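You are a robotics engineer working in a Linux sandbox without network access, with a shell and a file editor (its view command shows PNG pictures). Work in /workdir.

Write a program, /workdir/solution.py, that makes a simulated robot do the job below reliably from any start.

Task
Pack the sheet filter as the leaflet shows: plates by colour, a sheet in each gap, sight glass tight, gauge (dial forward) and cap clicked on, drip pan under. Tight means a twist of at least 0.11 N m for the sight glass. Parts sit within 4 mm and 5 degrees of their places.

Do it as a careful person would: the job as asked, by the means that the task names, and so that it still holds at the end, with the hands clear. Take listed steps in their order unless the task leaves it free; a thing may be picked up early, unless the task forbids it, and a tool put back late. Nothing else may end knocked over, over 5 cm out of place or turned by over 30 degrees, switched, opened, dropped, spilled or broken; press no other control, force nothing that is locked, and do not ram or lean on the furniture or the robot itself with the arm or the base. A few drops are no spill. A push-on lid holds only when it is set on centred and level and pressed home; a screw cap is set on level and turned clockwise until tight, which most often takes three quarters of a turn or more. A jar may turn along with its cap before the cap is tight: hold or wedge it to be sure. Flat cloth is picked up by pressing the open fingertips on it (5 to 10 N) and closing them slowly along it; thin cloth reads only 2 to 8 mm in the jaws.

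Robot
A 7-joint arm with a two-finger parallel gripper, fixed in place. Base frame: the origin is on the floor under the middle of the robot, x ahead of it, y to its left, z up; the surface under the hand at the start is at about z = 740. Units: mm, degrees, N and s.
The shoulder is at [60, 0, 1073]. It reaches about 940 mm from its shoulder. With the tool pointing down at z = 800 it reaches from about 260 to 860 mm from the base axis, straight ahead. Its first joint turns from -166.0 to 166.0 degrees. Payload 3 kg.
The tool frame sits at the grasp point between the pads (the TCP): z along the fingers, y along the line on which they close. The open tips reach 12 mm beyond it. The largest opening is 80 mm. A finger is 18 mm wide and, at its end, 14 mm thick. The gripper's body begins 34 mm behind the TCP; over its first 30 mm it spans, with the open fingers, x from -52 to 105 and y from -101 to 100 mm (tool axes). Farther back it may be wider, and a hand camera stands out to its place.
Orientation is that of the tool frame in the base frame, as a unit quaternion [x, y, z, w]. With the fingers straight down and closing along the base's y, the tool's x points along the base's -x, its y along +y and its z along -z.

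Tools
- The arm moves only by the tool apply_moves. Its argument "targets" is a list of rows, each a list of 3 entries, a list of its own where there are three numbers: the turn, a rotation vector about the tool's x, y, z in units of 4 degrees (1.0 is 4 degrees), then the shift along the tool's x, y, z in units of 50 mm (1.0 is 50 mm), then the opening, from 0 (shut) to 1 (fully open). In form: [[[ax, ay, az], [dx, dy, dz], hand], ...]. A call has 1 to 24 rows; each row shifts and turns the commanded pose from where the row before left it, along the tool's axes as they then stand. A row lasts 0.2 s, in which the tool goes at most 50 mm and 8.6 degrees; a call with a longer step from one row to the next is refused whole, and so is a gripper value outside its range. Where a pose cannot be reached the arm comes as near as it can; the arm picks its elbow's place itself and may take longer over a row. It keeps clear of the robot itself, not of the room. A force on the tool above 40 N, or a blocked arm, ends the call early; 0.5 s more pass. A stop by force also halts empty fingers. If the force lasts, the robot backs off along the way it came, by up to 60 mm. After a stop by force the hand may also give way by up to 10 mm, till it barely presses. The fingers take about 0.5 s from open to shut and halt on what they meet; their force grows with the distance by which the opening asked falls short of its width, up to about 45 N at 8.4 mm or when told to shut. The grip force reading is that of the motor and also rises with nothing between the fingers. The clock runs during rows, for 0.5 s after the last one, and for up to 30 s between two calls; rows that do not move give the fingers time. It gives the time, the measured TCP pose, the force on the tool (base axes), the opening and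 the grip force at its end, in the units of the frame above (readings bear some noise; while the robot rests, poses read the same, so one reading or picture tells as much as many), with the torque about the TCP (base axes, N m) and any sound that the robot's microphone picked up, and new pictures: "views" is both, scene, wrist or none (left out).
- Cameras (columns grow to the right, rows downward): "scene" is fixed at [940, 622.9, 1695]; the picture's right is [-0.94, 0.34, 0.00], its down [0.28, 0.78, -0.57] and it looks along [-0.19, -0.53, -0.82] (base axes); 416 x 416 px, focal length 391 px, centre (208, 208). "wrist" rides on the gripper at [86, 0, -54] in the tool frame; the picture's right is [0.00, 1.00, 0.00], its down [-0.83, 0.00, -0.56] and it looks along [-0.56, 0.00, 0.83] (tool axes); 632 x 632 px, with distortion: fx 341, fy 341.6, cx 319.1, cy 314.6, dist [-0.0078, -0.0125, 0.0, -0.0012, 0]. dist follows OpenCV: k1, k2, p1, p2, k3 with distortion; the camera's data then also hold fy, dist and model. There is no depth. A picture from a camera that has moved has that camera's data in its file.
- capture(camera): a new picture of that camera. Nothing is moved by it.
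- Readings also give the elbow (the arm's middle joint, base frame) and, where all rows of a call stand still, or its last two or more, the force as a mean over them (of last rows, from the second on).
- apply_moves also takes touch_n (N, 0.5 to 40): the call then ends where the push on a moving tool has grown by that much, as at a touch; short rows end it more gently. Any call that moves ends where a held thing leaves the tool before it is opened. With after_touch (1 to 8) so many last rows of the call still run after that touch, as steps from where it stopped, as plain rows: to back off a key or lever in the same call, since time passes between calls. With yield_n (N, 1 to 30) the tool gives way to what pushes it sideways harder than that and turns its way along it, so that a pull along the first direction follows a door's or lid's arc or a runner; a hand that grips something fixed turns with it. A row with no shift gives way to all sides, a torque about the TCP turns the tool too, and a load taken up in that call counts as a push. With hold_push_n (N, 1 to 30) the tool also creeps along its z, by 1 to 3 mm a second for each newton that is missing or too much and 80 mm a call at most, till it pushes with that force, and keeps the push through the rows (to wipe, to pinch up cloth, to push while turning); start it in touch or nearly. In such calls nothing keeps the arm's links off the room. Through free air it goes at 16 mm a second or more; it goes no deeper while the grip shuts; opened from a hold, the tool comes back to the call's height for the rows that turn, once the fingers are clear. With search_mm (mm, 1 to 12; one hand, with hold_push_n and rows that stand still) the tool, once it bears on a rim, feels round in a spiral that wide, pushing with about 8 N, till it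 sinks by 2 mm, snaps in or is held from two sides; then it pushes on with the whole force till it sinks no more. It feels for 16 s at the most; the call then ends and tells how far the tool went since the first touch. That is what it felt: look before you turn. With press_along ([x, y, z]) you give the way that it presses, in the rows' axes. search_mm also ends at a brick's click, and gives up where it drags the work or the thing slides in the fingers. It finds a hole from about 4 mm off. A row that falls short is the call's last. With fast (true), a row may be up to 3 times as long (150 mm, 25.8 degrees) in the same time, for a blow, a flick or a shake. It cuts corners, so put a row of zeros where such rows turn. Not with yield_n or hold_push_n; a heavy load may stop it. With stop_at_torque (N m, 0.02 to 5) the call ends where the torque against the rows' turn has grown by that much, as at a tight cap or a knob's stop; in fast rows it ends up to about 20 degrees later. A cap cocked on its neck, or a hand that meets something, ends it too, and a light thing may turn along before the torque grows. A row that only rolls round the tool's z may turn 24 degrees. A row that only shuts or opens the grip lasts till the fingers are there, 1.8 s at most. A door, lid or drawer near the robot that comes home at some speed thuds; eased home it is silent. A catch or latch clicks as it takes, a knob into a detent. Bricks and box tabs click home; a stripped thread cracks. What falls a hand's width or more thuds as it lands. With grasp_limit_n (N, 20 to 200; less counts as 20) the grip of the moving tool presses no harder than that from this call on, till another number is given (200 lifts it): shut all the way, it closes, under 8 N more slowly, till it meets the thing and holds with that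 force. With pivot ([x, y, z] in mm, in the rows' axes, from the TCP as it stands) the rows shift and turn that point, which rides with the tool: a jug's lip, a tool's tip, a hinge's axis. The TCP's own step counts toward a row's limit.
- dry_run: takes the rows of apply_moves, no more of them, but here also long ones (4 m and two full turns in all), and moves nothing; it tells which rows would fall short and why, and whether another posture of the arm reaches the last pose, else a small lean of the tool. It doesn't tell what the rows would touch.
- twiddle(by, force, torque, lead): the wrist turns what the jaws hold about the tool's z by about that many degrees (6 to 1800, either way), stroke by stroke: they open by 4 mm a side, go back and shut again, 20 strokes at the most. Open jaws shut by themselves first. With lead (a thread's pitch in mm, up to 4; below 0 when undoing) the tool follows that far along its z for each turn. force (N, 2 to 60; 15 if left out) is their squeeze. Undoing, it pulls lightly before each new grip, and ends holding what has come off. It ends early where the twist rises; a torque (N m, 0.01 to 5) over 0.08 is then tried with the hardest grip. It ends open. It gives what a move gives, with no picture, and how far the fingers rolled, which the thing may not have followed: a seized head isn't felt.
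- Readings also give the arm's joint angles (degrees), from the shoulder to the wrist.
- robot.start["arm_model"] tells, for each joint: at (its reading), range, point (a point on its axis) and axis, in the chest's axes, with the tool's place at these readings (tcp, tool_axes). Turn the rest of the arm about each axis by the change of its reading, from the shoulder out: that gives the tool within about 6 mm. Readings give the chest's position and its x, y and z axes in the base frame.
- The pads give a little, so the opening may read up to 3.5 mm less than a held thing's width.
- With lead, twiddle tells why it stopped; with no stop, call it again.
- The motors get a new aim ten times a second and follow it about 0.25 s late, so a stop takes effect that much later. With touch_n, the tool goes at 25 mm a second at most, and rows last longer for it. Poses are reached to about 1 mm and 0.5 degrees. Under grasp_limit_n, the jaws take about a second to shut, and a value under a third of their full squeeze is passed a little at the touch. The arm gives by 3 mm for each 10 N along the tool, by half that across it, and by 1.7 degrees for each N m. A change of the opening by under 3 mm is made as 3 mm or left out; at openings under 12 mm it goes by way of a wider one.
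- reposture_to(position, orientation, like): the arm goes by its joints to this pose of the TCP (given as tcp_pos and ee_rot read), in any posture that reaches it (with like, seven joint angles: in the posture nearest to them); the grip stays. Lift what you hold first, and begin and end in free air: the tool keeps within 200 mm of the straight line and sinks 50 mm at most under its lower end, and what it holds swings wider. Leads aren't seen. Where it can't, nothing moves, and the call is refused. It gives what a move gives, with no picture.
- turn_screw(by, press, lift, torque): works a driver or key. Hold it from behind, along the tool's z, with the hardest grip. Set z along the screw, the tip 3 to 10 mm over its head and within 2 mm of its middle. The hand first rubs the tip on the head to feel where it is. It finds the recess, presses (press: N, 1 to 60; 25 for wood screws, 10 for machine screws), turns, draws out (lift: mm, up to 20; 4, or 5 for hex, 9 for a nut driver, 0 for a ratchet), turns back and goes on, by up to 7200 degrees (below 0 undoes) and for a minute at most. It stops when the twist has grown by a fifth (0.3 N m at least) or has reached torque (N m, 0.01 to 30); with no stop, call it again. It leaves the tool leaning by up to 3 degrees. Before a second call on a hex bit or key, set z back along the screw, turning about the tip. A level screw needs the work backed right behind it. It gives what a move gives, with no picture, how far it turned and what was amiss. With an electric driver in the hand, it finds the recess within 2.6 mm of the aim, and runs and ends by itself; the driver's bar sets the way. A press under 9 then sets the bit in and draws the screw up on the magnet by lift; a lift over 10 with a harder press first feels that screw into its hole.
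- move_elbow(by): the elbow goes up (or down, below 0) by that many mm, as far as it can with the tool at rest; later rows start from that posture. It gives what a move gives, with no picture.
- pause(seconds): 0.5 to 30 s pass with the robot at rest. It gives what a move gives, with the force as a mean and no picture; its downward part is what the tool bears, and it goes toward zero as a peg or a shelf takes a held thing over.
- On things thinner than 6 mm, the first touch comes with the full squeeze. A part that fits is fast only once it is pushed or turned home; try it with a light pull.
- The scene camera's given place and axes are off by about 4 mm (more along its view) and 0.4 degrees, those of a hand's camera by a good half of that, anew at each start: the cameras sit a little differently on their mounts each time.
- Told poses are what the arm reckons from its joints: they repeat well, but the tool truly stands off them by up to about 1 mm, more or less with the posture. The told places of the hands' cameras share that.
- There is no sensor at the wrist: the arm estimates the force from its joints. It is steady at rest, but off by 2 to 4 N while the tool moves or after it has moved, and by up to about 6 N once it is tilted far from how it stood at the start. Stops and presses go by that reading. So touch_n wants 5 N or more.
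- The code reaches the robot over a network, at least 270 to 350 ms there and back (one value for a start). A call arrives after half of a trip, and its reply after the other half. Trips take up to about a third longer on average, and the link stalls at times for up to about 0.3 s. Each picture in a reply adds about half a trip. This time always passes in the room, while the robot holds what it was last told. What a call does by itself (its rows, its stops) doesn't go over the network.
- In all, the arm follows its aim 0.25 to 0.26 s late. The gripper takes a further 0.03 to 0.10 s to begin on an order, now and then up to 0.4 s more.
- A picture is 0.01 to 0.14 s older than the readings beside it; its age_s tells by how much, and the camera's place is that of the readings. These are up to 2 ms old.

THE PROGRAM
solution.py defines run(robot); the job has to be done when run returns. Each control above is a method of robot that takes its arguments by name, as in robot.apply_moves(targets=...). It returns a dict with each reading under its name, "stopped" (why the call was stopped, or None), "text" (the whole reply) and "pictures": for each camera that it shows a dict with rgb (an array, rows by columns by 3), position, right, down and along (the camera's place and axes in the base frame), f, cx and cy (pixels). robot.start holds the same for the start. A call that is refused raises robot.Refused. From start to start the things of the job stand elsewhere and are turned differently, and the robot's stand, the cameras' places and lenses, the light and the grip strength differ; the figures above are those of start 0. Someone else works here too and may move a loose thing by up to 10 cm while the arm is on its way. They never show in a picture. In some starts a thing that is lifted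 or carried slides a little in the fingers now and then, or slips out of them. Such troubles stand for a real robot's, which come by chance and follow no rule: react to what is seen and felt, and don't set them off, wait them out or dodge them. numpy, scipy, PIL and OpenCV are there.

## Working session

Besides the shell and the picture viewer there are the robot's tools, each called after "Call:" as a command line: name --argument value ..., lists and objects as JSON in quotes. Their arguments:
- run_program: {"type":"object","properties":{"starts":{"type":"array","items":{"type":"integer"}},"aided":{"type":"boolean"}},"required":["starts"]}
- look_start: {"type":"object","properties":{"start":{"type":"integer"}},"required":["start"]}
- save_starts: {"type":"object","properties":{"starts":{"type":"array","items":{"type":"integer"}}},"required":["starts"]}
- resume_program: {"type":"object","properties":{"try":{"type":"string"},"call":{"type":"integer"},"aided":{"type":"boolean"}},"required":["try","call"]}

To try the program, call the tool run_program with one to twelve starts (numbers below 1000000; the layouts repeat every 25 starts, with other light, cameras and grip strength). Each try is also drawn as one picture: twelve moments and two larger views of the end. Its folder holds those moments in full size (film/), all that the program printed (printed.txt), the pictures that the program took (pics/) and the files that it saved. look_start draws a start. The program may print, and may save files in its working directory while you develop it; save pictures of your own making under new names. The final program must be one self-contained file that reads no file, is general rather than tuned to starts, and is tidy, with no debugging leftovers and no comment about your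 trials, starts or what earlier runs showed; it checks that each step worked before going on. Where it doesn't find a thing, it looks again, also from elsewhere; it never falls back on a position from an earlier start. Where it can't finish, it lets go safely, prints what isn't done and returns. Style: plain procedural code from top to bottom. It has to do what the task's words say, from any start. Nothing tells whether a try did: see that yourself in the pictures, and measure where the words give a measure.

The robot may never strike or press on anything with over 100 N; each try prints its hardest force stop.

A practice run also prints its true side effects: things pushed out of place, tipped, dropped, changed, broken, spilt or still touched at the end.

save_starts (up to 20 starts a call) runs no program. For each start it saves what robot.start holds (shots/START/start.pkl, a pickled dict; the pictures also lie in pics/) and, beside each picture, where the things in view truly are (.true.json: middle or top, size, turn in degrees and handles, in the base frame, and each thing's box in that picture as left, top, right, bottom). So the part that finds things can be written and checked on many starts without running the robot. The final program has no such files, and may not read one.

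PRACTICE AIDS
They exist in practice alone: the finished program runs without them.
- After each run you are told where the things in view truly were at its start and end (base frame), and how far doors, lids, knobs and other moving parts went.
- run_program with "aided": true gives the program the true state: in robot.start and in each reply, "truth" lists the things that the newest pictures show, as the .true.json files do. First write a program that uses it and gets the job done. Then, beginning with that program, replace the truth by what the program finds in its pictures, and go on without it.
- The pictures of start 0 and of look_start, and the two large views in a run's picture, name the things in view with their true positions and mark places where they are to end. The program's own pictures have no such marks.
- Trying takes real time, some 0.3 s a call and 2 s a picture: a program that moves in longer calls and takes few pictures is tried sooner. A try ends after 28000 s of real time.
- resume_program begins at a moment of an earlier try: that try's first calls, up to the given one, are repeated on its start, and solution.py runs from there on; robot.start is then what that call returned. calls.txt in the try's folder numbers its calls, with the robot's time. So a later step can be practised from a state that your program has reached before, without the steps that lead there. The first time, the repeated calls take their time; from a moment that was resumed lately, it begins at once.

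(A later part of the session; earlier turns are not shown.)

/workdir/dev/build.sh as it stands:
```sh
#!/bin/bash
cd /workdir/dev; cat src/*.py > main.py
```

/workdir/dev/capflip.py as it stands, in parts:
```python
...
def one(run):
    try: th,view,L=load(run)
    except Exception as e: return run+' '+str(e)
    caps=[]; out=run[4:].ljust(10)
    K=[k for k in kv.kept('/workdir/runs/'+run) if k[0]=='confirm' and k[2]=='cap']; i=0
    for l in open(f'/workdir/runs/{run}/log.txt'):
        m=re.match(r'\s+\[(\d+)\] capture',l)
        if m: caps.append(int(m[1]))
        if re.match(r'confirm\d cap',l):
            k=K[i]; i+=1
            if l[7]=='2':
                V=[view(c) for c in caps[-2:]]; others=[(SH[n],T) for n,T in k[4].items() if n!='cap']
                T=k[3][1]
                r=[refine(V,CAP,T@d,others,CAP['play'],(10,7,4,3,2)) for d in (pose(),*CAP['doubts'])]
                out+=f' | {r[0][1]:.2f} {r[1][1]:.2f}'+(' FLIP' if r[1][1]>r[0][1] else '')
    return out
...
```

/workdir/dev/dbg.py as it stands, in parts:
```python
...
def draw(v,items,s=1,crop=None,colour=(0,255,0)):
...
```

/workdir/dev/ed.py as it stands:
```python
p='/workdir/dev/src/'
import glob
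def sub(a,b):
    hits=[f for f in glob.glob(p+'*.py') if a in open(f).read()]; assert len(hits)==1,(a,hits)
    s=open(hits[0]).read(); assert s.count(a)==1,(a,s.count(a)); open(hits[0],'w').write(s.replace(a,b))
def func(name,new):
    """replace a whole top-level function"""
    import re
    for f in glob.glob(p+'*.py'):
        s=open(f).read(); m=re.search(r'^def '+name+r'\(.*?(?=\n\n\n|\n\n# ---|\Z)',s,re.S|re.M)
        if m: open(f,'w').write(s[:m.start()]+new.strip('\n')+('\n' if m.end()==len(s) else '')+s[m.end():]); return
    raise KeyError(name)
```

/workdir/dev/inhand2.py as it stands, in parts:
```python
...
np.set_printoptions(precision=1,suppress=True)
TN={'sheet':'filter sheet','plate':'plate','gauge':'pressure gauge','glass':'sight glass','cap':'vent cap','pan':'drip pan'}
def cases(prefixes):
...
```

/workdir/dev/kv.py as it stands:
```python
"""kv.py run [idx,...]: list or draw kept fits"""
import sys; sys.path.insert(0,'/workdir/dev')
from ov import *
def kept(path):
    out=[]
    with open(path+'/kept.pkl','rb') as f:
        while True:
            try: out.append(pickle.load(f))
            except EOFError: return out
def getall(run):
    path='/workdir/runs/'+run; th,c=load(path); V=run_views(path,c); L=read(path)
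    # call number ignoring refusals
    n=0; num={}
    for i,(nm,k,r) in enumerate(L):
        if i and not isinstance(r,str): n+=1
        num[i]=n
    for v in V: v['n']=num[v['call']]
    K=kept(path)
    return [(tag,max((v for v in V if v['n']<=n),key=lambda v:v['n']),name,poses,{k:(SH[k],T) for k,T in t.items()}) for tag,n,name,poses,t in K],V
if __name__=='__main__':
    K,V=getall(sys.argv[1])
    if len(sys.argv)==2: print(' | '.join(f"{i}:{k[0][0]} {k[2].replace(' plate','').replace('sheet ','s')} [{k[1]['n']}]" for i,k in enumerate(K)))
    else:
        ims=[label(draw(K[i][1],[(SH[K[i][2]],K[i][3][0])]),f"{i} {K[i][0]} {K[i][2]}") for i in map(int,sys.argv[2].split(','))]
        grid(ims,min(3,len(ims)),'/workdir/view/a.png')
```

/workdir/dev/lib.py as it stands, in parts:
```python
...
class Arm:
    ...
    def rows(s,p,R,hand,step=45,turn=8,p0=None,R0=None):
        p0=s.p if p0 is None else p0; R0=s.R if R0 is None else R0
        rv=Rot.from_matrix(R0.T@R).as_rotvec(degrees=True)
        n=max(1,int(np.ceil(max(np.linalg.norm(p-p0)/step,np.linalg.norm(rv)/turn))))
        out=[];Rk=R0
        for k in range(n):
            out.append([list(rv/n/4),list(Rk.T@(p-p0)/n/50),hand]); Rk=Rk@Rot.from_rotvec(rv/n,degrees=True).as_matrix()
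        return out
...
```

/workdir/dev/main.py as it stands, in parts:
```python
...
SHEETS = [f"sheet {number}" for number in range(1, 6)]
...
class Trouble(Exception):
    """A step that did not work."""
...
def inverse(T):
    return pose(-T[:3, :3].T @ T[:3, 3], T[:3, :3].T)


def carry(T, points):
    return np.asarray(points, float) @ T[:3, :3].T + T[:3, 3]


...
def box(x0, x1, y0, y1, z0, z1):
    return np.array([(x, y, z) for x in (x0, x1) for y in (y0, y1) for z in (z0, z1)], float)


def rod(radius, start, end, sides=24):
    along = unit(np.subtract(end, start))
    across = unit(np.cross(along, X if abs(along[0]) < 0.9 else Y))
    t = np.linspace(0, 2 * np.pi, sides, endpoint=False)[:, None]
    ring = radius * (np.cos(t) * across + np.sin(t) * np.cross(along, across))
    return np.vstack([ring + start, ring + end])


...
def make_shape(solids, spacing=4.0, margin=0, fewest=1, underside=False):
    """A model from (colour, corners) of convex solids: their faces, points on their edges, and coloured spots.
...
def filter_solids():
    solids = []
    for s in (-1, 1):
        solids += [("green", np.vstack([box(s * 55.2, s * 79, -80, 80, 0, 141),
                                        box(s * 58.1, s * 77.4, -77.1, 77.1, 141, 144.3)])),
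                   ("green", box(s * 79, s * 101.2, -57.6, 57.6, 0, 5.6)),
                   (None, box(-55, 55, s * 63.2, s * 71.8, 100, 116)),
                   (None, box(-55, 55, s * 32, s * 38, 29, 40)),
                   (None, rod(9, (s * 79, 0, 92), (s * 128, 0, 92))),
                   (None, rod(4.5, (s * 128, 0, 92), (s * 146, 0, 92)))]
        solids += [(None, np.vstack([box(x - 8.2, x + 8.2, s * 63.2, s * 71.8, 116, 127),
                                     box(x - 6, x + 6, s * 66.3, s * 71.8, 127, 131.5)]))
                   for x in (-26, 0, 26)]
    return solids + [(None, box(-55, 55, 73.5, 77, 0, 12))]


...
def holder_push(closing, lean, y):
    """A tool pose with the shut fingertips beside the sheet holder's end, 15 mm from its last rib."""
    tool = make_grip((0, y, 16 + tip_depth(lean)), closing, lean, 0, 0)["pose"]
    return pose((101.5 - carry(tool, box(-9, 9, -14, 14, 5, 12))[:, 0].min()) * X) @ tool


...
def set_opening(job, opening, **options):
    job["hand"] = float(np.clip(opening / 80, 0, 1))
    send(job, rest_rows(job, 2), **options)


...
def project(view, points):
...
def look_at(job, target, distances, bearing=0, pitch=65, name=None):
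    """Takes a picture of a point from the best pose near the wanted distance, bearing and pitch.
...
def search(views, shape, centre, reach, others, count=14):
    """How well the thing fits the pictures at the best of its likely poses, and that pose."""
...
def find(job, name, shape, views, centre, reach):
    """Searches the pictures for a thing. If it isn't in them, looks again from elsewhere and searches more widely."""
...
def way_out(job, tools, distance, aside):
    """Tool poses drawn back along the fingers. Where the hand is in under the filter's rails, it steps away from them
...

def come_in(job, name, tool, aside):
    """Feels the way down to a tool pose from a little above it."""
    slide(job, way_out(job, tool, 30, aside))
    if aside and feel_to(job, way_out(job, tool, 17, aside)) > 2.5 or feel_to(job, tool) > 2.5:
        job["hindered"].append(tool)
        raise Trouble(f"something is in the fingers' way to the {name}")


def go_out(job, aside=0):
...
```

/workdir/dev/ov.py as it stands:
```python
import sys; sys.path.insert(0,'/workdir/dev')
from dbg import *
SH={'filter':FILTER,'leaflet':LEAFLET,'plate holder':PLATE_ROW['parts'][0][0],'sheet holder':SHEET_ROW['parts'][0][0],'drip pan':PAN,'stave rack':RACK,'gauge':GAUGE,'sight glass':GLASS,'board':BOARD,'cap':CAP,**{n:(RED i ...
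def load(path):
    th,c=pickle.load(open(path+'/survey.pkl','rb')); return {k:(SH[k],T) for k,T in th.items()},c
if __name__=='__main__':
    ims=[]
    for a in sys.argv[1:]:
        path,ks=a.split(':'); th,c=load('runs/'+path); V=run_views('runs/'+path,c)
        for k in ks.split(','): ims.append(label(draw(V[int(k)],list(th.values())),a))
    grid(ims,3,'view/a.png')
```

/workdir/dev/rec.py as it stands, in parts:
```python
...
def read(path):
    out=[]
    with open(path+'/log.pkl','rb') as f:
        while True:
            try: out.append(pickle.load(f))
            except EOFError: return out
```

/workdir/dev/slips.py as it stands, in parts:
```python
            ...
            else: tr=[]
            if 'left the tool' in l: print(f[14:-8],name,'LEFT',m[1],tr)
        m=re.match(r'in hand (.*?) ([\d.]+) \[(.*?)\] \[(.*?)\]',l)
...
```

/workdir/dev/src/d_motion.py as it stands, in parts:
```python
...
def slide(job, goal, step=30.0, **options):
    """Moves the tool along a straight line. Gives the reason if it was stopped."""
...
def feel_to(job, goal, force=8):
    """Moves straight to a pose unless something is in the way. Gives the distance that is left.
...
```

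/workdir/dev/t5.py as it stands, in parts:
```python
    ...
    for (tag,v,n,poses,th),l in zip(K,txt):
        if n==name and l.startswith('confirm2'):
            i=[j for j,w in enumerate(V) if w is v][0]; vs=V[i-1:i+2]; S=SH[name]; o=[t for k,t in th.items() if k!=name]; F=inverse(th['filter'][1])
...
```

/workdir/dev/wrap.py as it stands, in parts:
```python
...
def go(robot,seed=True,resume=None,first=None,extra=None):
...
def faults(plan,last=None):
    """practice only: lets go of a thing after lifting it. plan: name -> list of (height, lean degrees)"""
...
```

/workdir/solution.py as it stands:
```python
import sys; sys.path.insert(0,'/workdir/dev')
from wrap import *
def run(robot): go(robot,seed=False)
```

View /workdir/view/a.png

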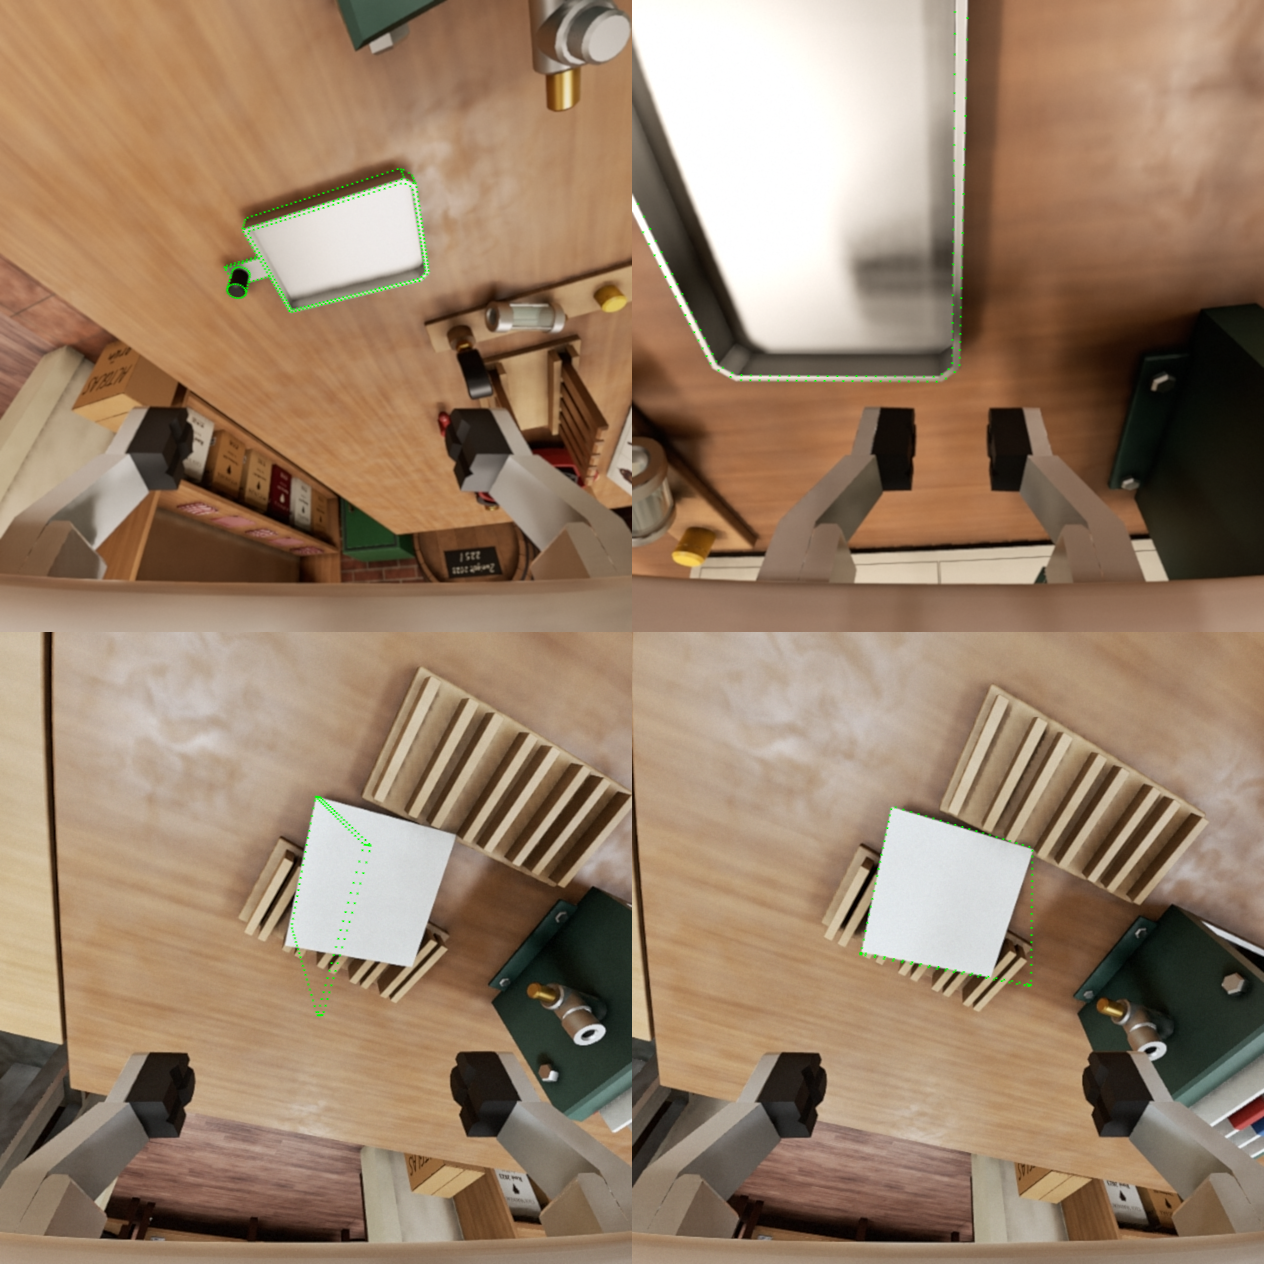

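```bash
cd /workdir; python3 - <<'E'
import glob,re,os
tot=0; rows=[]
for d in sorted(glob.glob('runs/0[3-5]*_start*')):
    if not os.path.exists(d+'/log.txt') or not os.path.exists(d+'/printed.txt'): continue
    L=open(d+'/log.txt').read().split('\n'); P=open(d+'/printed.txt').read()
    if any('FAULT' in l for l in L) or 'resume' in open(d+'/solution.py').read() or 'exp' in open(d+'/solution.py').read(): continue
    tot+=1; held=None; z0=0
    for i,l in enumerate(L):
        if l.startswith('took'): held=l[5:l.index(' lean')]; i0=i; p0=[float(x) for x in re.search(r'\[([-\d.]+), ([-\d.]+), ([-\d.]+)\]',L[i-1]).groups()]
        if l.startswith('TROUBLE') and ('left the tool' in l or 'slipped' in l) and held:
            m=re.search(r'\[([-\d.]+), ([-\d.]+), ([-\d.]+)\]',L[i-1]); p=[float(x) for x in m.groups()] if m else [0,0,0]
            nxt=next((x for x in L[i:] if x.startswith('confirm2 '+held) and float(x.split('colour')[1].split()[1])>0.5),'')
            rows.append((held,d[5:],'OK' if 'packed' in P else 'FAIL',f"call+{sum(x.startswith('  [') for x in L[i0:i])} up {p[2]-p0[2]:.0f} aside {((p[0]-p0[0])**2+(p[1]-p0[1])**2)**.5:.0f}",nxt[nxt.find('colour')+17:])); held=None
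    if 'packed' not in P: print(d[5:],P.strip()[:90].replace('\n',' '))
print(tot,len(rows))
for r in sorted(rows): print(*r)
E
```

```text
031_start73 Stopped: the second red plate is not to be seen. Not done: second red plate, first blue pl
033_start1004 Stopped: practice ends. Not done: cap, drip pan. 115
034_start1004 Stopped: practice ends. Not done: cap, drip pan. 115
034_start1020 Stopped: practice ends. Not done: cap, drip pan. 122
037_start1034 Stopped: the filter is not to be seen. Not done: first red plate, second red plate, first 
037_start1036 Stopped: there is no way to hold the first red plate. Not done: first red plate, second re
046_start1060 
051_start1097 Stopped: there is no way to hold the drip pan. Not done: gauge, sight glass, cap, drip pan
052_start1122 Stopped: the sheet 5 is not where it was. Not done: sheet 5, gauge, sight glass, cap, drip
69 20
drip pan 031_start61 OK call+1 up 45 aside 0 [203.1 -62.1   0. ] yaw -45.4 tilt 0.0
drip pan 031_start87 OK call+4 up 254 aside 189 
drip pan 046_start1060 FAIL call+1 up 46 aside 0 [241.7 -78.4   0. ] yaw 2.9 tilt 0.0
drip pan 047_start1068 OK call+2 up 54 aside 80 [212.7 -29.4   0. ] yaw 34.9 tilt 0.0
drip pan 051_start1097 FAIL call+4 up 279 aside 271 [-104.  -266.8    0. ] yaw -34.8 tilt 0.0
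first red plate 037_start1036 FAIL call+1 up 139 aside 0 [-282.4   93.2   39.5] yaw 29.3 tilt 106.6
second blue plate 047_start1068 OK call+1 up 59 aside 0 [-220.1  131.6    9.1] yaw -3.9 tilt 0.1
second blue plate 047_start1068 OK call+1 up 59 aside 1 [-220.5  131.9    9.3] yaw -3.9 tilt 0.0
second blue plate 052_start1100 OK call+1 up 59 aside 0 [-187.7  175.3    9.5] yaw 7.8 tilt 0.1
second red plate 031_start73 FAIL call+2 up 230 aside 179 
second red plate 037_start1026 OK call+1 up 99 aside 0 [-301.3  115.5   10.9] yaw 27.9 tilt 9.1
second red plate 046_start1051 OK call+1 up 60 aside 1 [-300.6  115.2    9.8] yaw 27.8 tilt 0.1
sheet 1 046_start1052 OK call+1 up 120 aside 0 [ -57.4 -138.9    9.7] yaw 171.8 tilt 4.1
sheet 1 046_start1054 OK call+27 up 120 aside 185 [-126.3  100.5   16. ] yaw 2.4 tilt 24.2
sheet 5 052_start1122 FAIL call+1 up 111 aside 1 
sight glass 031_start87 OK call+1 up 44 aside 1 
sight glass 037_start1047 OK call+1 up 45 aside 1 [161.9  61.7  -0.2] yaw -51.7 tilt 0.4
sight glass 046_start1052 OK call+1 up 46 aside 0 [304.2 -12.   23.7] yaw 175.4 tilt 90.3
sight glass 047_start1069 OK call+2 up 105 aside 143 [296.3 -85.2  15.7] yaw -81.3 tilt 89.3
sight glass 051_start1092 OK call+2 up 207 aside 40 [429.  -80.5  14.7] yaw -109.7 tilt 88.9
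```

```bash
cd /workdir; cat > /tmp/g3.py <<'E'
import sys; sys.path.insert(0,'/workdir/dev')
from kv import *
from PIL import Image
B=make_shape([(None,rod(7.5,(s*79,y,108),(s*86,y,108),6)) for s in (-1,1) for y in (-69,66)]+[(None,rod(5,(s*79,y,34),(s*83,y,34),6)) for s in (-1,1) for y in (-36.5,33.5)],1.5)
ims=[]
for run,idx in (('052_start1122',(26,29)),('052_start1147',(27,))):
  K,V=getall(run)
  for v,F in [(K[i][1],K[i][4]['filter'][1]) for i in idx]+([(V[3],K[0][4]['filter'][1]),(V[4],K[0][4]['filter'][1]),(V[5],K[0][4]['filter'][1])] if '47' in run else []):
    im=np.asarray(draw(v,[(B,F)]))[...,::-1]
    s=np.sign(carry(inverse(F),v['eye'][:3,3])[0])
    c=project(v,carry(F,(s*82,0,85))).astype(int); r=125; x0,y0=np.clip(c-r,0,632-2*r)
    raw=np.clip(v['image'],0,255).astype(np.uint8)
    big=cv2.resize(np.ascontiguousarray(raw[y0:y0+2*r,x0:x0+2*r]),(500,500),interpolation=cv2.INTER_CUBIC)
    for p in project(v,carry(F,B['corners'][B['corners'][:,0]*s>0])): cv2.circle(big,tuple(((p-(x0,y0)+0.5)*2).astype(int)),1,(255,0,0),-1)
    ims.append(big)
Image.fromarray(np.vstack([np.hstack(ims[:3]),np.hstack(ims[3:])])).save('/workdir/view/a.png')
E
python3 /tmp/g3.py
```

```text
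(no output)
```

View /workdir/view/a.png

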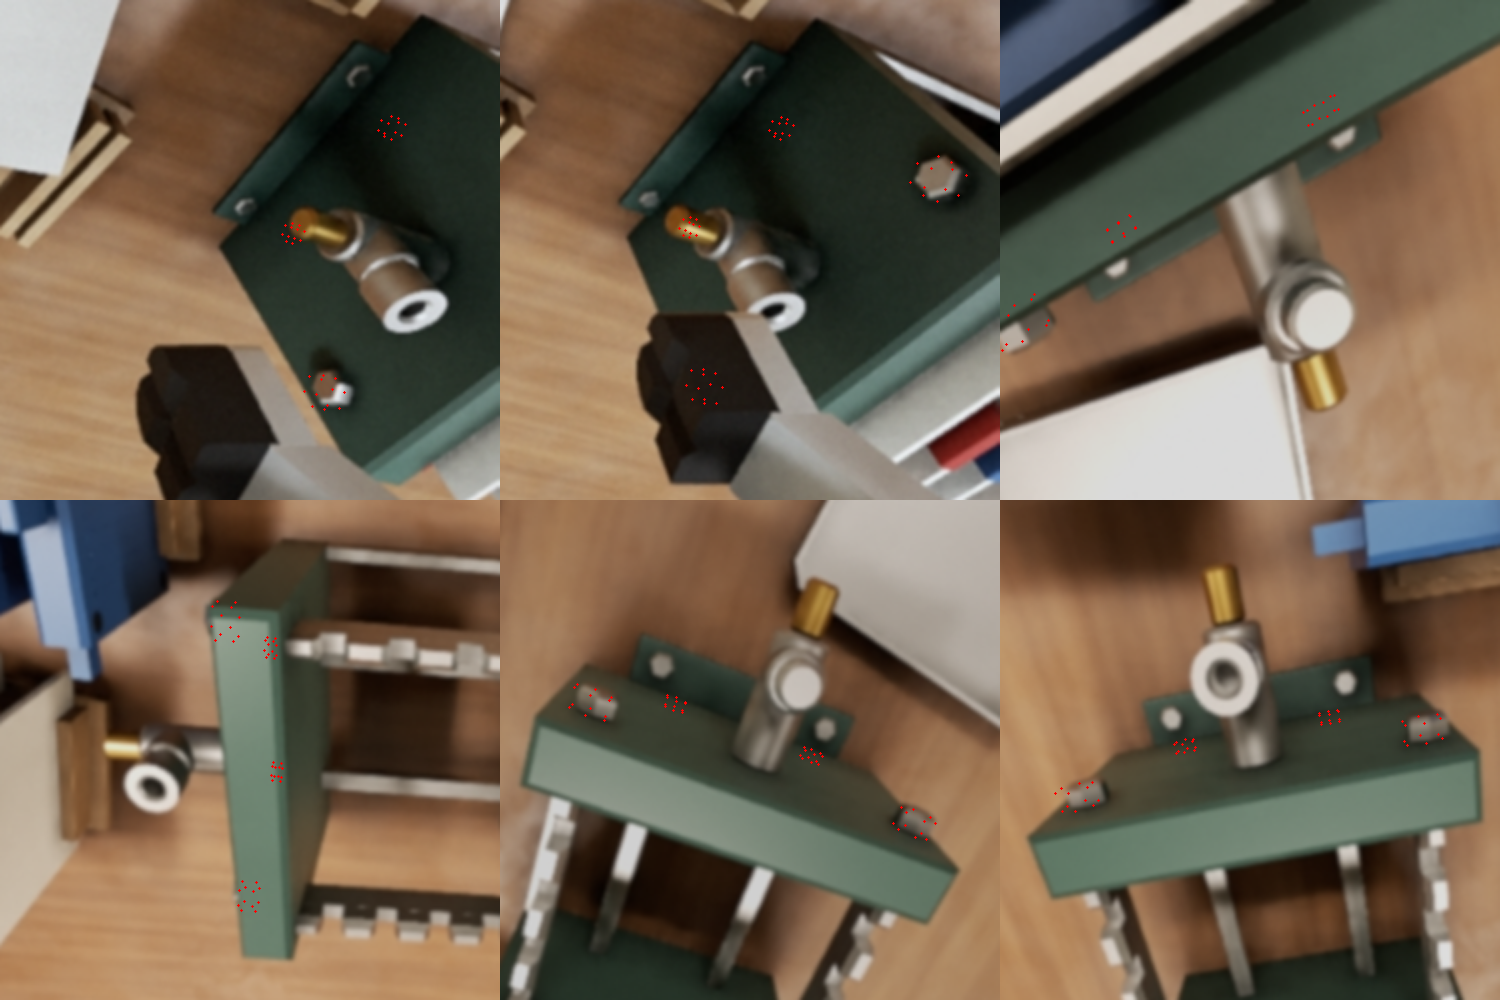

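```bash
cd /workdir; cat > /tmp/e.py <<'E'
import sys; sys.path.insert(0,'/workdir/dev')
from ed import *
sub('''        solids += [(None, np.vstack([box(x - 8.2''','''        solids += [(None, rod(7, (s * 79, y, 108), (s * 86, y, 108), 6)) for y in (-67.5, 67.5)]
        solids += [(None, np.vstack([box(x - 8.2''')
func('come_in','''def come_in(job, name, tool, aside):
    """Feels the way down to a tool pose from a little above it. The pose counts as hindered unless it is reached."""
    job["hindered"].append(tool)
    slide(job, way_out(job, tool, 30, aside))
    if aside and feel_to(job, way_out(job, tool, 17, aside)) > 2.5 or feel_to(job, tool) > 2.5:
        raise Trouble(f"something is in the fingers' way to the {name}")
    job["hindered"].pop()
''')
E
python3 /tmp/e.py; sh dev/build.sh; cat dev/src/g_search.py | sed -n 60,173p
```

```text
    """The mean of the maps' values at the counted pixels that are free, and the share of them that is free."""
    column, row = np.moveaxis(np.clip(pixels + 0.5, 0, view["size"] - 1).astype(int), -1, 0)
    free = counted & (view["free"][row, column] > 0)
    values = view[maps][layer, row, column] / 255
    return (values * free).sum(1) / (free.sum(1) + 0.1), free.sum(1) / (counted.sum(1) + 0.1)


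def agreed(values, weights):
    """A mean over views that is high only if none of them speaks against it, and enough of them show the thing."""
    total = np.sum(weights, 0)
    mean = np.exp((np.log(np.add(values, 0.1)) * weights).sum(0) / (total + 1e-6)) - 0.1
    return mean * ramp(total / min(len(weights), 2), 0.1, 0.7)


def rate_poses(views, shape, axes, places, rough=False):
    """How well colours and edges in the pictures agree with the thing, turned by axes, at each of the places."""
    values, weights = [], []
    picked = np.linspace(0, len(shape["spots"]) - 1, 40 if rough else 150).astype(int)
    spots, normals = shape["spots"][picked] @ axes.T, shape["normals"][picked] @ axes.T
    colours = shape["colours"][picked]
    beside = colours == COLOURS.index("wood")
    at, along, n1, n2 = [shape[key][:700] @ axes.T for key in ("at", "along", "n1", "n2")]
    for view in views:
        sight = unit(view["eye"][:3, 3] - places - axes @ shape["middle"])
        pixels, facing = project(view, places[:, None] + spots), sight @ normals.T > 0.15
        value, weight = read_maps(view, "colours", colours, pixels, facing & ~beside)
        if (colours != colours[0]).any():
            value = np.sqrt(value * read_maps(view, "colours", colours, pixels, facing & (colours == colours[0]))[0])
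        if beside.any():
            bare, share = read_maps(view, "colours", colours, pixels, facing & beside)
            value *= 1 - (1 - bare) * ramp(share, 0, 0.3)
        if not rough:
            f1, f2 = sight @ n1.T, sight @ n2.T
            shown = (f1 * f2 < 0) | (((n1 * n2).sum(1) < 0.9) & (np.minimum(f1, f2) > 0.12))
            some = np.flatnonzero(shown.mean(0) > 0.15)[:90]
            pixels = project(view, places[:, None] + at[some])
            run = project(view, places[:, None] + at[some] + along[some]) - pixels
            layer = np.round(np.arctan2(run[..., 1], run[..., 0]) * 12 / np.pi).astype(int) % 12
            value *= 0.3 + 0.7 * read_maps(view, "edges", layer, pixels, shown[:, some])[0]
        values.append(value)
        weights.append(weight ** 2)
    return agreed(values, weights)


def colour_share(views, shape, T, others):
    """How much of the thing's surface in sight has the right colour."""
    points, normals, values, weights = carry(T, shape["spots"]), shape["normals"] @ T[:3, :3].T, [], []
    own = shape["colours"] != COLOURS.index("wood")
    for view in views:
        if "colours" not in view:
            prepare(view, [])
        facing = (unit(view["eye"][:3, 3] - points) * normals).sum(1) > 0.15
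        facing &= ~hidden(shape, T, points, view["eye"][:3, 3])
        seen = facing & in_sight(view, points, others)
        column, row = np.round(project(view, points[seen])).astype(int).T
        values.append(view["colours"][shape["colours"][seen], row, column].sum() / 255 / (seen.sum() + 0.1))
        weights.append((seen & own).sum() / ((facing & own).sum() + 0.1))
    return agreed(values, weights)


def propose(views, shape, centre, reach, others, count):
    """The likeliest poses of a thing that lies in one of its rests, turned any way, within reach of a point."""
    solid = [(other, T) for other, T in others if "holder" not in other]
    for view in views:
        prepare(view, solid)
    step = np.clip(shape["radius"] / 14, 5, 14)
    grid = np.mgrid[-reach:reach:step, -reach:reach:step, :1].reshape(3, -1).T
    grid = grid[np.linalg.norm(grid, axis=1) < reach] + (centre[0], centre[1], TABLE)
    probes = np.mgrid[-1:2, -1:2, :1].reshape(3, -1).T * shape["radius"] * 0.3
    found = []
    for rest, span in shape["rests"]:
        middle = carry(rest, shape["middle"])
        pixels = [project(view, grid[:, None] + middle[2] * Z + probes) for view in views]
        tint = agreed(*zip(*[read_maps(view, "colours", shape["colours"][0], at, np.ones(at.shape[:2], bool))
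                             for view, at in zip(views, pixels)]))
        likely = grid[np.argsort(-tint)[:min(2500, (tint > 0.05).sum())]]
        for yaw in np.arange(0, span, np.degrees(1.5 * step / shape["radius"])) if len(likely) else ():
            T = flat(0, 0, 0, yaw) @ pose(-middle * (1, 1, 0)) @ rest
            places = likely[np.argsort(-rate_poses(views, shape, T[:3, :3], likely + T[:3, 3], rough=True))[:120]]
            rating = rate_poses(views, shape, T[:3, :3], places + T[:3, 3])
            found += [(rating[k], pose(places[k]) @ T) for k in np.argsort(-rating)[:count]]
    kept = []
    for _, T in sorted(found, key=lambda pair: -pair[0]):
        marks = carry(T, shape["at"][:40])
        gaps = [np.linalg.norm(marks - other, axis=1).max() for _, other in kept]
        alike = sum(np.linalg.norm((marks - other).mean(0)) < 0.5 * shape["radius"] for _, other in kept)
        if min(gaps, default=np.inf) > 2.5 * step and alike < count / 2 and distance_to(solid, marks).min() > -step:
            kept.append((T, marks))
        if len(kept) == count:
            break
    return [T for T, _ in kept]


def fit(views, shape, T, others, play=None):
    """Refines a pose. Gives how well the thing then fits the pictures, and the pose."""
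    reaches = (10, 7, 4, 3, 2) if shape["radius"] > 120 else (7, 5, 3, 2, 2)
    T, share = refine(views, shape, T, others, play or shape["play"], reaches)
    return share * colour_share(views, shape, T, others), T


def best_of(found):
    return max(found, key=lambda pair: pair[0], default=(0.0, None))


def search(views, shape, centre, reach, others, count=14):
    """How well the thing fits the pictures at the best of its likely poses, and that pose."""
    found = [fit(views, shape, T, others) for T in propose(views, shape, centre, reach, others, count)]
    hops = np.clip(shape["radius"] / 16, 2.5, 9) * np.array(ways_round(30))
    for doubts, ring in ((shape["doubts"], []), ([], hops[::2]), ([], hops[1::2])):
        rating, T = best_of(found)
        if rating > 0.1:
            guesses = [T @ doubt for doubt in doubts] + [pose(turn(Z, yaw_of(T)) @ hop) @ T for hop in ring]
            found += [fit(views, shape, guess, others) for guess in guesses]
    return best_of(found)
```

```bash
cd /workdir; cat > solution.py <<'E'
import sys; sys.path.insert(0,'/workdir/dev')
from wrap import *
import wrap, numpy as np, main
from main import *
class Skip(Exception): pass
def run(robot):
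    rng=np.random.default_rng(int(os.getcwd().split('start')[-1]))
    faults({n:[(float(rng.uniform(85,140)),)] for n in SHEETS},'sheet 5')
    LO=main.locate; seen=set(); known=[]
    def locate(job,name):
        if name in SHEETS and name not in seen:
            seen.add(name); main.set_opening(job,80)
            main.look_at(job,carry(job['homes'][name],30*Z),(330,400),pitch=80)
            tr=[t for t in job['robot'].capture(camera='wrist')['truth'] if t['name']=='filter sheet' and abs(t['centre'][2]-840)>3]
            H=job['things']['sheet holder'][1]
            odd=[t for t in tr if (abs(t['centre'][2]-810)>1 or t['tilt']>8) and all(np.linalg.norm(np.subtract(t['centre'],k))>5 for k in known)]
            print(name[-1],[(carry(inverse(H),t['centre']).round().tolist(),t['tilt']) for t in odd],end='; ')
            if any(t['centre'][2]<797 for t in odd):
                known.extend(t['centre'] for t in odd); job['things'].pop(name); raise Skip
        LO(job,name)
    main.locate=locate
    F=wrap.real_fit
    def fit(job,name):
        try: F(job,name)
        except Skip:
            if name=='sheet 5': raise Trouble('practice ends')
    wrap.real_fit=fit
    go(robot,seed=False)
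E
```

```text
(no output)
```

Call:
run_program --starts '[1108,1110,1112,1113,1115,1116]' --aided true

```text
start 1108: the program ran to its end; ended at 800 s after 417 calls; force stops 1, the hardest at 43 N; side effects: none; picture: runs/053_start1108/film.png
truly, at the start (base frame, mm): inlet plate middle [513.0, -180.0, 813.0], turned 81.0 degrees; outlet plate middle [528.0, -81.0, 813.0], turned 81.0 degrees; inlet plate middle [520.0, -131.0, 813.0], turned 81.0 degrees; outlet plate middle [536.0, -32.0, 813.0], turned 81.0 degrees; filter sheet middle [861.0, -78.0, 810.0], turned 90.0 degrees; filter sheet middle [861.0, -40.0, 810.0], turned 90.0 degrees; filter sheet middle [861.0, -2.0, 810.0], turned 90.0 degrees; filter sheet middle [861.0, 36.0, 810.0], turned 90.0 degrees; filter sheet middle [861.0, 74.0, 810.0], turned 90.0 degrees; drip pan middle [730.0, 328.0, 755.0], turned 121.0 degrees; pressure gauge middle [794.0, 482.0, 790.0], turned 79.0 degrees; sight glass middle [702.0, 502.0, 764.0], turned 120.0 degrees; vent cap middle [650.0, 510.0, 757.0], turned 79.0 degrees; leaflet middle [401.0, 402.0, 873.0], turned 89.0 degrees
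truly, at the end (base frame, mm): inlet plate middle [639.0, 97.0, 843.0], turned 90.0 degrees; outlet plate middle [640.0, 122.0, 843.0], turned 90.0 degrees; inlet plate middle [639.0, 149.0, 843.0], turned 90.0 degrees; outlet plate middle [640.0, 173.0, 843.0], turned 90.0 degrees; filter sheet middle [641.0, 187.0, 840.0], turned 90.0 degrees; filter sheet middle [641.0, 161.0, 840.0], turned 90.0 degrees; filter sheet middle [639.0, 134.0, 840.0], turned 90.0 degrees; filter sheet middle [639.0, 109.0, 840.0], turned 90.0 degrees; filter sheet middle [639.0, 83.0, 840.0], turned 90.0 degrees; drip pan middle [730.0, 328.0, 755.0], turned 121.0 degrees; pressure gauge middle [794.0, 482.0, 790.0], turned 79.0 degrees; sight glass middle [702.0, 502.0, 764.0], turned 120.0 degrees; vent cap middle [650.0, 510.0, 757.0], turned 79.0 degrees; leaflet middle [401.0, 402.0, 873.0], turned 89.0 degrees
1 []; 2 []; 3 []; 4 []; 5 []; Stopped: practice ends. Not done: sheet 5, gauge, sight glass, cap, drip pan.
606 s 272 MB

start 1110: the program ran to its end; ended at 808 s after 408 calls; force stops 0; side effects: none; picture: runs/053_start1110/film.png
truly, at the start (base frame, mm): inlet plate middle [419.0, -85.0, 813.0], turned 119.0 degrees; outlet plate middle [371.0, 3.0, 813.0], turned 119.0 degrees; inlet plate middle [395.0, -41.0, 813.0], turned 119.0 degrees; outlet plate middle [347.0, 47.0, 813.0], turned 119.0 degrees; filter sheet middle [717.0, -220.0, 810.0], turned 111.0 degrees; filter sheet middle [704.0, -184.0, 810.0], turned 111.0 degrees; filter sheet middle [691.0, -149.0, 810.0], turned 111.0 degrees; filter sheet middle [677.0, -113.0, 810.0], turned 111.0 degrees; filter sheet middle [664.0, -78.0, 810.0], turned 111.0 degrees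; drip pan middle [656.0, 376.0, 755.0], turned 93.0 degrees; pressure gauge middle [759.0, 483.0, 790.0], turned 77.0 degrees; sight glass middle [683.0, 500.0, 787.0], turned 77.0 degrees; vent cap middle [612.0, 534.0, 757.0], turned 41.0 degrees; plate holder middle [383.0, -19.0, 753.0], turned 119.0 degrees; sheet holder middle [691.0, -149.0, 757.0], turned 111.0 degrees
truly, at the end (base frame, mm): inlet plate middle [590.0, 97.0, 843.0], turned 90.0 degrees; outlet plate middle [589.0, 122.0, 843.0], turned 90.0 degrees; inlet plate middle [590.0, 147.0, 843.0], turned 90.0 degrees; outlet plate middle [591.0, 173.0, 843.0], turned 90.0 degrees; filter sheet middle [740.0, -283.0, 759.0], turned -70.0 degrees; filter sheet middle [590.0, 109.0, 840.0], turned 90.0 degrees; filter sheet middle [590.0, 135.0, 840.0], turned 90.0 degrees; filter sheet middle [590.0, 160.0, 840.0], turned 90.0 degrees; filter sheet middle [590.0, 187.0, 840.0], turned 90.0 degrees; drip pan middle [656.0, 376.0, 755.0], turned 93.0 degrees; pressure gauge middle [759.0, 483.0, 790.0], turned 77.0 degrees; sight glass middle [683.0, 500.0, 787.0], turned 77.0 degrees; vent cap middle [612.0, 534.0, 757.0], turned 41.0 degrees; plate holder middle [383.0, -19.0, 753.0], turned 119.0 degrees
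1 [([-141.0, 2.0, 19.0], 107)]; 2 []; 3 []; 4 []; 5 []; Stopped: practice ends. Not done: sheet 5, gauge, sight glass, cap, drip pan.
628 s 279 MB

start 1112: the program ran to its end; ended at 729 s after 381 calls; force stops 0; side effects: none; picture: runs/053_start1112/film.png
truly, at the start (base frame, mm): inlet plate middle [90.0, -528.0, 813.0], turned 27.0 degrees; outlet plate middle [179.0, -483.0, 813.0], turned 27.0 degrees; inlet plate middle [135.0, -506.0, 813.0], turned 27.0 degrees; outlet plate middle [224.0, -461.0, 813.0], turned 27.0 degrees; filter sheet middle [377.0, -728.0, 810.0], turned 34.0 degrees; filter sheet middle [408.0, -707.0, 810.0], turned 34.0 degrees; filter sheet middle [440.0, -686.0, 810.0], turned 34.0 degrees; filter sheet middle [472.0, -665.0, 810.0], turned 34.0 degrees; filter sheet middle [503.0, -644.0, 810.0], turned 34.0 degrees; drip pan middle [609.0, -314.0, 755.0], turned -92.0 degrees; pressure gauge middle [861.0, -276.0, 790.0], turned 62.0 degrees; sight glass middle [792.0, -241.0, 787.0], turned 62.0 degrees; vent cap middle [730.0, -209.0, 757.0], turned 62.0 degrees; leaflet middle [474.0, -126.0, 873.0], turned 47.0 degrees
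truly, at the end (base frame, mm): inlet plate middle [450.0, -455.0, 843.0], turned 45.0 degrees; outlet plate middle [468.0, -437.0, 843.0], turned 45.0 degrees; inlet plate middle [486.0, -418.0, 843.0], turned 45.0 degrees; outlet plate middle [504.0, -400.0, 843.0], turned 45.0 degrees; filter sheet middle [439.0, -464.0, 840.0], turned 45.0 degrees; filter sheet middle [459.0, -447.0, 840.0], turned 45.0 degrees; filter sheet middle [476.0, -428.0, 840.0], turned 45.0 degrees; filter sheet middle [495.0, -410.0, 840.0], turned 45.0 degrees; filter sheet middle [513.0, -391.0, 840.0], turned 45.0 degrees; drip pan middle [609.0, -314.0, 755.0], turned -92.0 degrees; pressure gauge middle [861.0, -276.0, 790.0], turned 62.0 degrees; sight glass middle [792.0, -241.0, 787.0], turned 62.0 degrees; vent cap middle [730.0, -209.0, 757.0], turned 62.0 degrees; leaflet middle [474.0, -126.0, 873.0], turned 47.0 degrees
1 []; 2 []; 3 []; 4 []; 5 [([76.0, -49.0, 71.0], 11)]; Stopped: practice ends. Not done: sheet 5, gauge, sight glass, cap, drip pan.
560 s 272 MB

start 1113: the program ran to its end; ended at 2344 s after 992 calls; force stops 0; side effects: none; picture: runs/053_start1113/film.png
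truly, at the start (base frame, mm): inlet plate middle [418.0, -135.0, 813.0], turned 92.0 degrees; outlet plate middle [414.0, -35.0, 813.0], turned 92.0 degrees; inlet plate middle [416.0, -85.0, 813.0], turned 92.0 degrees; outlet plate middle [412.0, 15.0, 813.0], turned 92.0 degrees; filter sheet middle [673.0, -37.0, 810.0], turned 95.0 degrees; filter sheet middle [670.0, 1.0, 810.0], turned 95.0 degrees; filter sheet middle [667.0, 39.0, 810.0], turned 95.0 degrees; filter sheet middle [664.0, 77.0, 810.0], turned 95.0 degrees; filter sheet middle [661.0, 115.0, 810.0], turned 95.0 degrees; drip pan middle [612.0, 413.0, 755.0], turned 73.0 degrees; pressure gauge middle [606.0, 570.0, 790.0], turned 80.0 degrees; sight glass middle [551.0, 594.0, 764.0], turned -51.0 degrees; vent cap middle [477.0, 609.0, 757.0], turned -135.0 degrees; plate holder middle [415.0, -60.0, 753.0], turned 92.0 degrees; sheet holder middle [667.0, 39.0, 757.0], turned 95.0 degrees
truly, at the end (base frame, mm): inlet plate middle [540.0, 196.0, 843.0], turned 90.0 degrees; outlet plate middle [538.0, 222.0, 843.0], turned 90.0 degrees; inlet plate middle [540.0, 249.0, 843.0], turned 90.0 degrees; outlet plate middle [541.0, 273.0, 843.0], turned 90.0 degrees; filter sheet middle [673.0, -37.0, 810.0], turned 95.0 degrees; filter sheet middle [718.0, 188.0, 747.0], turned 61.0 degrees; filter sheet middle [540.0, 234.0, 840.0], turned 90.0 degrees; filter sheet middle [540.0, 208.0, 840.0], turned 90.0 degrees; filter sheet middle [539.0, 182.0, 840.0], turned 90.0 degrees; drip pan middle [612.0, 413.0, 755.0], turned 73.0 degrees; pressure gauge middle [606.0, 570.0, 790.0], turned 80.0 degrees; sight glass middle [551.0, 594.0, 764.0], turned -51.0 degrees; vent cap middle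 [477.0, 609.0, 757.0], turned -135.0 degrees; plate holder middle [415.0, -60.0, 753.0], turned 92.0 degrees; sheet holder middle [667.0, 39.0, 757.0], turned 95.0 degrees
1 []; 2 []; 3 []; 4 []; Stopped: the sheet 4 is not where it was. Not done: sheet 4, sheet 5, gauge, sight glass, cap, drip pan.
1670 s 412 MB

start 1115: the program ran to its end; ended at 735 s after 379 calls; force stops 0; side effects: none; picture: runs/053_start1115/film.png
truly, at the start (base frame, mm): inlet plate middle [512.0, -281.0, 813.0], turned 68.0 degrees; outlet plate middle [549.0, -188.0, 813.0], turned 68.0 degrees; inlet plate middle [531.0, -235.0, 813.0], turned 68.0 degrees; outlet plate middle [568.0, -142.0, 813.0], turned 68.0 degrees; filter sheet middle [756.0, -219.0, 810.0], turned 62.0 degrees; filter sheet middle [773.0, -185.0, 810.0], turned 62.0 degrees; filter sheet middle [791.0, -152.0, 810.0], turned 62.0 degrees; filter sheet middle [809.0, -118.0, 810.0], turned 62.0 degrees; filter sheet middle [826.0, -84.0, 810.0], turned 62.0 degrees; drip pan middle [678.0, 262.0, 755.0], turned 87.0 degrees; pressure gauge middle [706.0, 371.0, 790.0], turned 82.0 degrees; sight glass middle [630.0, 382.0, 787.0], turned 82.0 degrees; vent cap middle [560.0, 393.0, 757.0], turned 82.0 degrees; leaflet middle [405.0, 230.0, 873.0], turned 92.0 degrees; plate holder middle [540.0, -212.0, 753.0], turned 68.0 degrees
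truly, at the end (base frame, mm): inlet plate middle [639.0, -3.0, 843.0], turned 90.0 degrees; outlet plate middle [639.0, 22.0, 843.0], turned 90.0 degrees; inlet plate middle [640.0, 49.0, 843.0], turned 90.0 degrees; outlet plate middle [639.0, 74.0, 843.0], turned 90.0 degrees; filter sheet middle [639.0, 88.0, 840.0], turned 90.0 degrees; filter sheet middle [640.0, 62.0, 840.0], turned 90.0 degrees; filter sheet middle [640.0, 35.0, 840.0], turned 90.0 degrees; filter sheet middle [640.0, 9.0, 840.0], turned 90.0 degrees; filter sheet middle [640.0, -17.0, 840.0], turned 90.0 degrees; drip pan middle [678.0, 262.0, 755.0], turned 87.0 degrees; pressure gauge middle [706.0, 371.0, 790.0], turned 82.0 degrees; sight glass middle [630.0, 382.0, 787.0], turned 82.0 degrees; vent cap middle [560.0, 393.0, 757.0], turned 82.0 degrees; leaflet middle [405.0, 230.0, 873.0], turned 92.0 degrees
1 []; 2 []; 3 [([1.0, 79.0, 67.0], 7)]; 4 []; 5 []; Stopped: practice ends. Not done: sheet 5, gauge, sight glass, cap, drip pan.
559 s 272 MB

start 1116: the program ran to its end; ended at 710 s after 359 calls; force stops 0; side effects: none; picture: runs/053_start1116/film.png
truly, at the start (base frame, mm): inlet plate middle [463.0, -428.0, 813.0], turned 123.0 degrees; outlet plate middle [409.0, -343.0, 813.0], turned 123.0 degrees; inlet plate middle [436.0, -385.0, 813.0], turned 123.0 degrees; outlet plate middle [383.0, -301.0, 813.0], turned 123.0 degrees; filter sheet middle [677.0, -490.0, 810.0], turned 67.0 degrees; filter sheet middle [692.0, -455.0, 810.0], turned 67.0 degrees; filter sheet middle [707.0, -420.0, 810.0], turned 67.0 degrees; filter sheet middle [721.0, -385.0, 810.0], turned 67.0 degrees; filter sheet middle [736.0, -350.0, 810.0], turned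 67.0 degrees; drip pan middle [681.0, 106.0, 755.0], turned -76.0 degrees; pressure gauge middle [675.0, 288.0, 790.0], turned 97.0 degrees; sight glass middle [599.0, 279.0, 787.0], turned 97.0 degrees; vent cap middle [534.0, 258.0, 757.0], turned -40.0 degrees; leaflet middle [377.0, 147.0, 873.0], turned 90.0 degrees
truly, at the end (base frame, mm): inlet plate middle [589.0, -153.0, 843.0], turned 90.0 degrees; outlet plate middle [590.0, -128.0, 843.0], turned 90.0 degrees; inlet plate middle [590.0, -101.0, 843.0], turned 90.0 degrees; outlet plate middle [590.0, -75.0, 843.0], turned 90.0 degrees; filter sheet middle [590.0, -166.0, 840.0], turned 90.0 degrees; filter sheet middle [590.0, -140.0, 840.0], turned 90.0 degrees; filter sheet middle [682.0, -476.0, 776.0], turned -141.0 degrees; filter sheet middle [590.0, -88.0, 840.0], turned 90.0 degrees; filter sheet middle [590.0, -63.0, 840.0], turned 90.0 degrees; drip pan middle [681.0, 106.0, 755.0], turned -76.0 degrees; pressure gauge middle [675.0, 288.0, 790.0], turned 97.0 degrees; sight glass middle [599.0, 279.0, 787.0], turned 97.0 degrees; vent cap middle [534.0, 258.0, 757.0], turned -40.0 degrees; leaflet middle [377.0, 147.0, 873.0], turned 90.0 degrees
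1 [([-76.0, 89.0, 66.0], 6)]; 2 []; 3 [([-63.0, 1.0, 36.0], 90)]; 4 []; 5 []; Stopped: practice ends. Not done: sheet 5, gauge, sight glass, cap, drip pan.
562 s 275 MB
```

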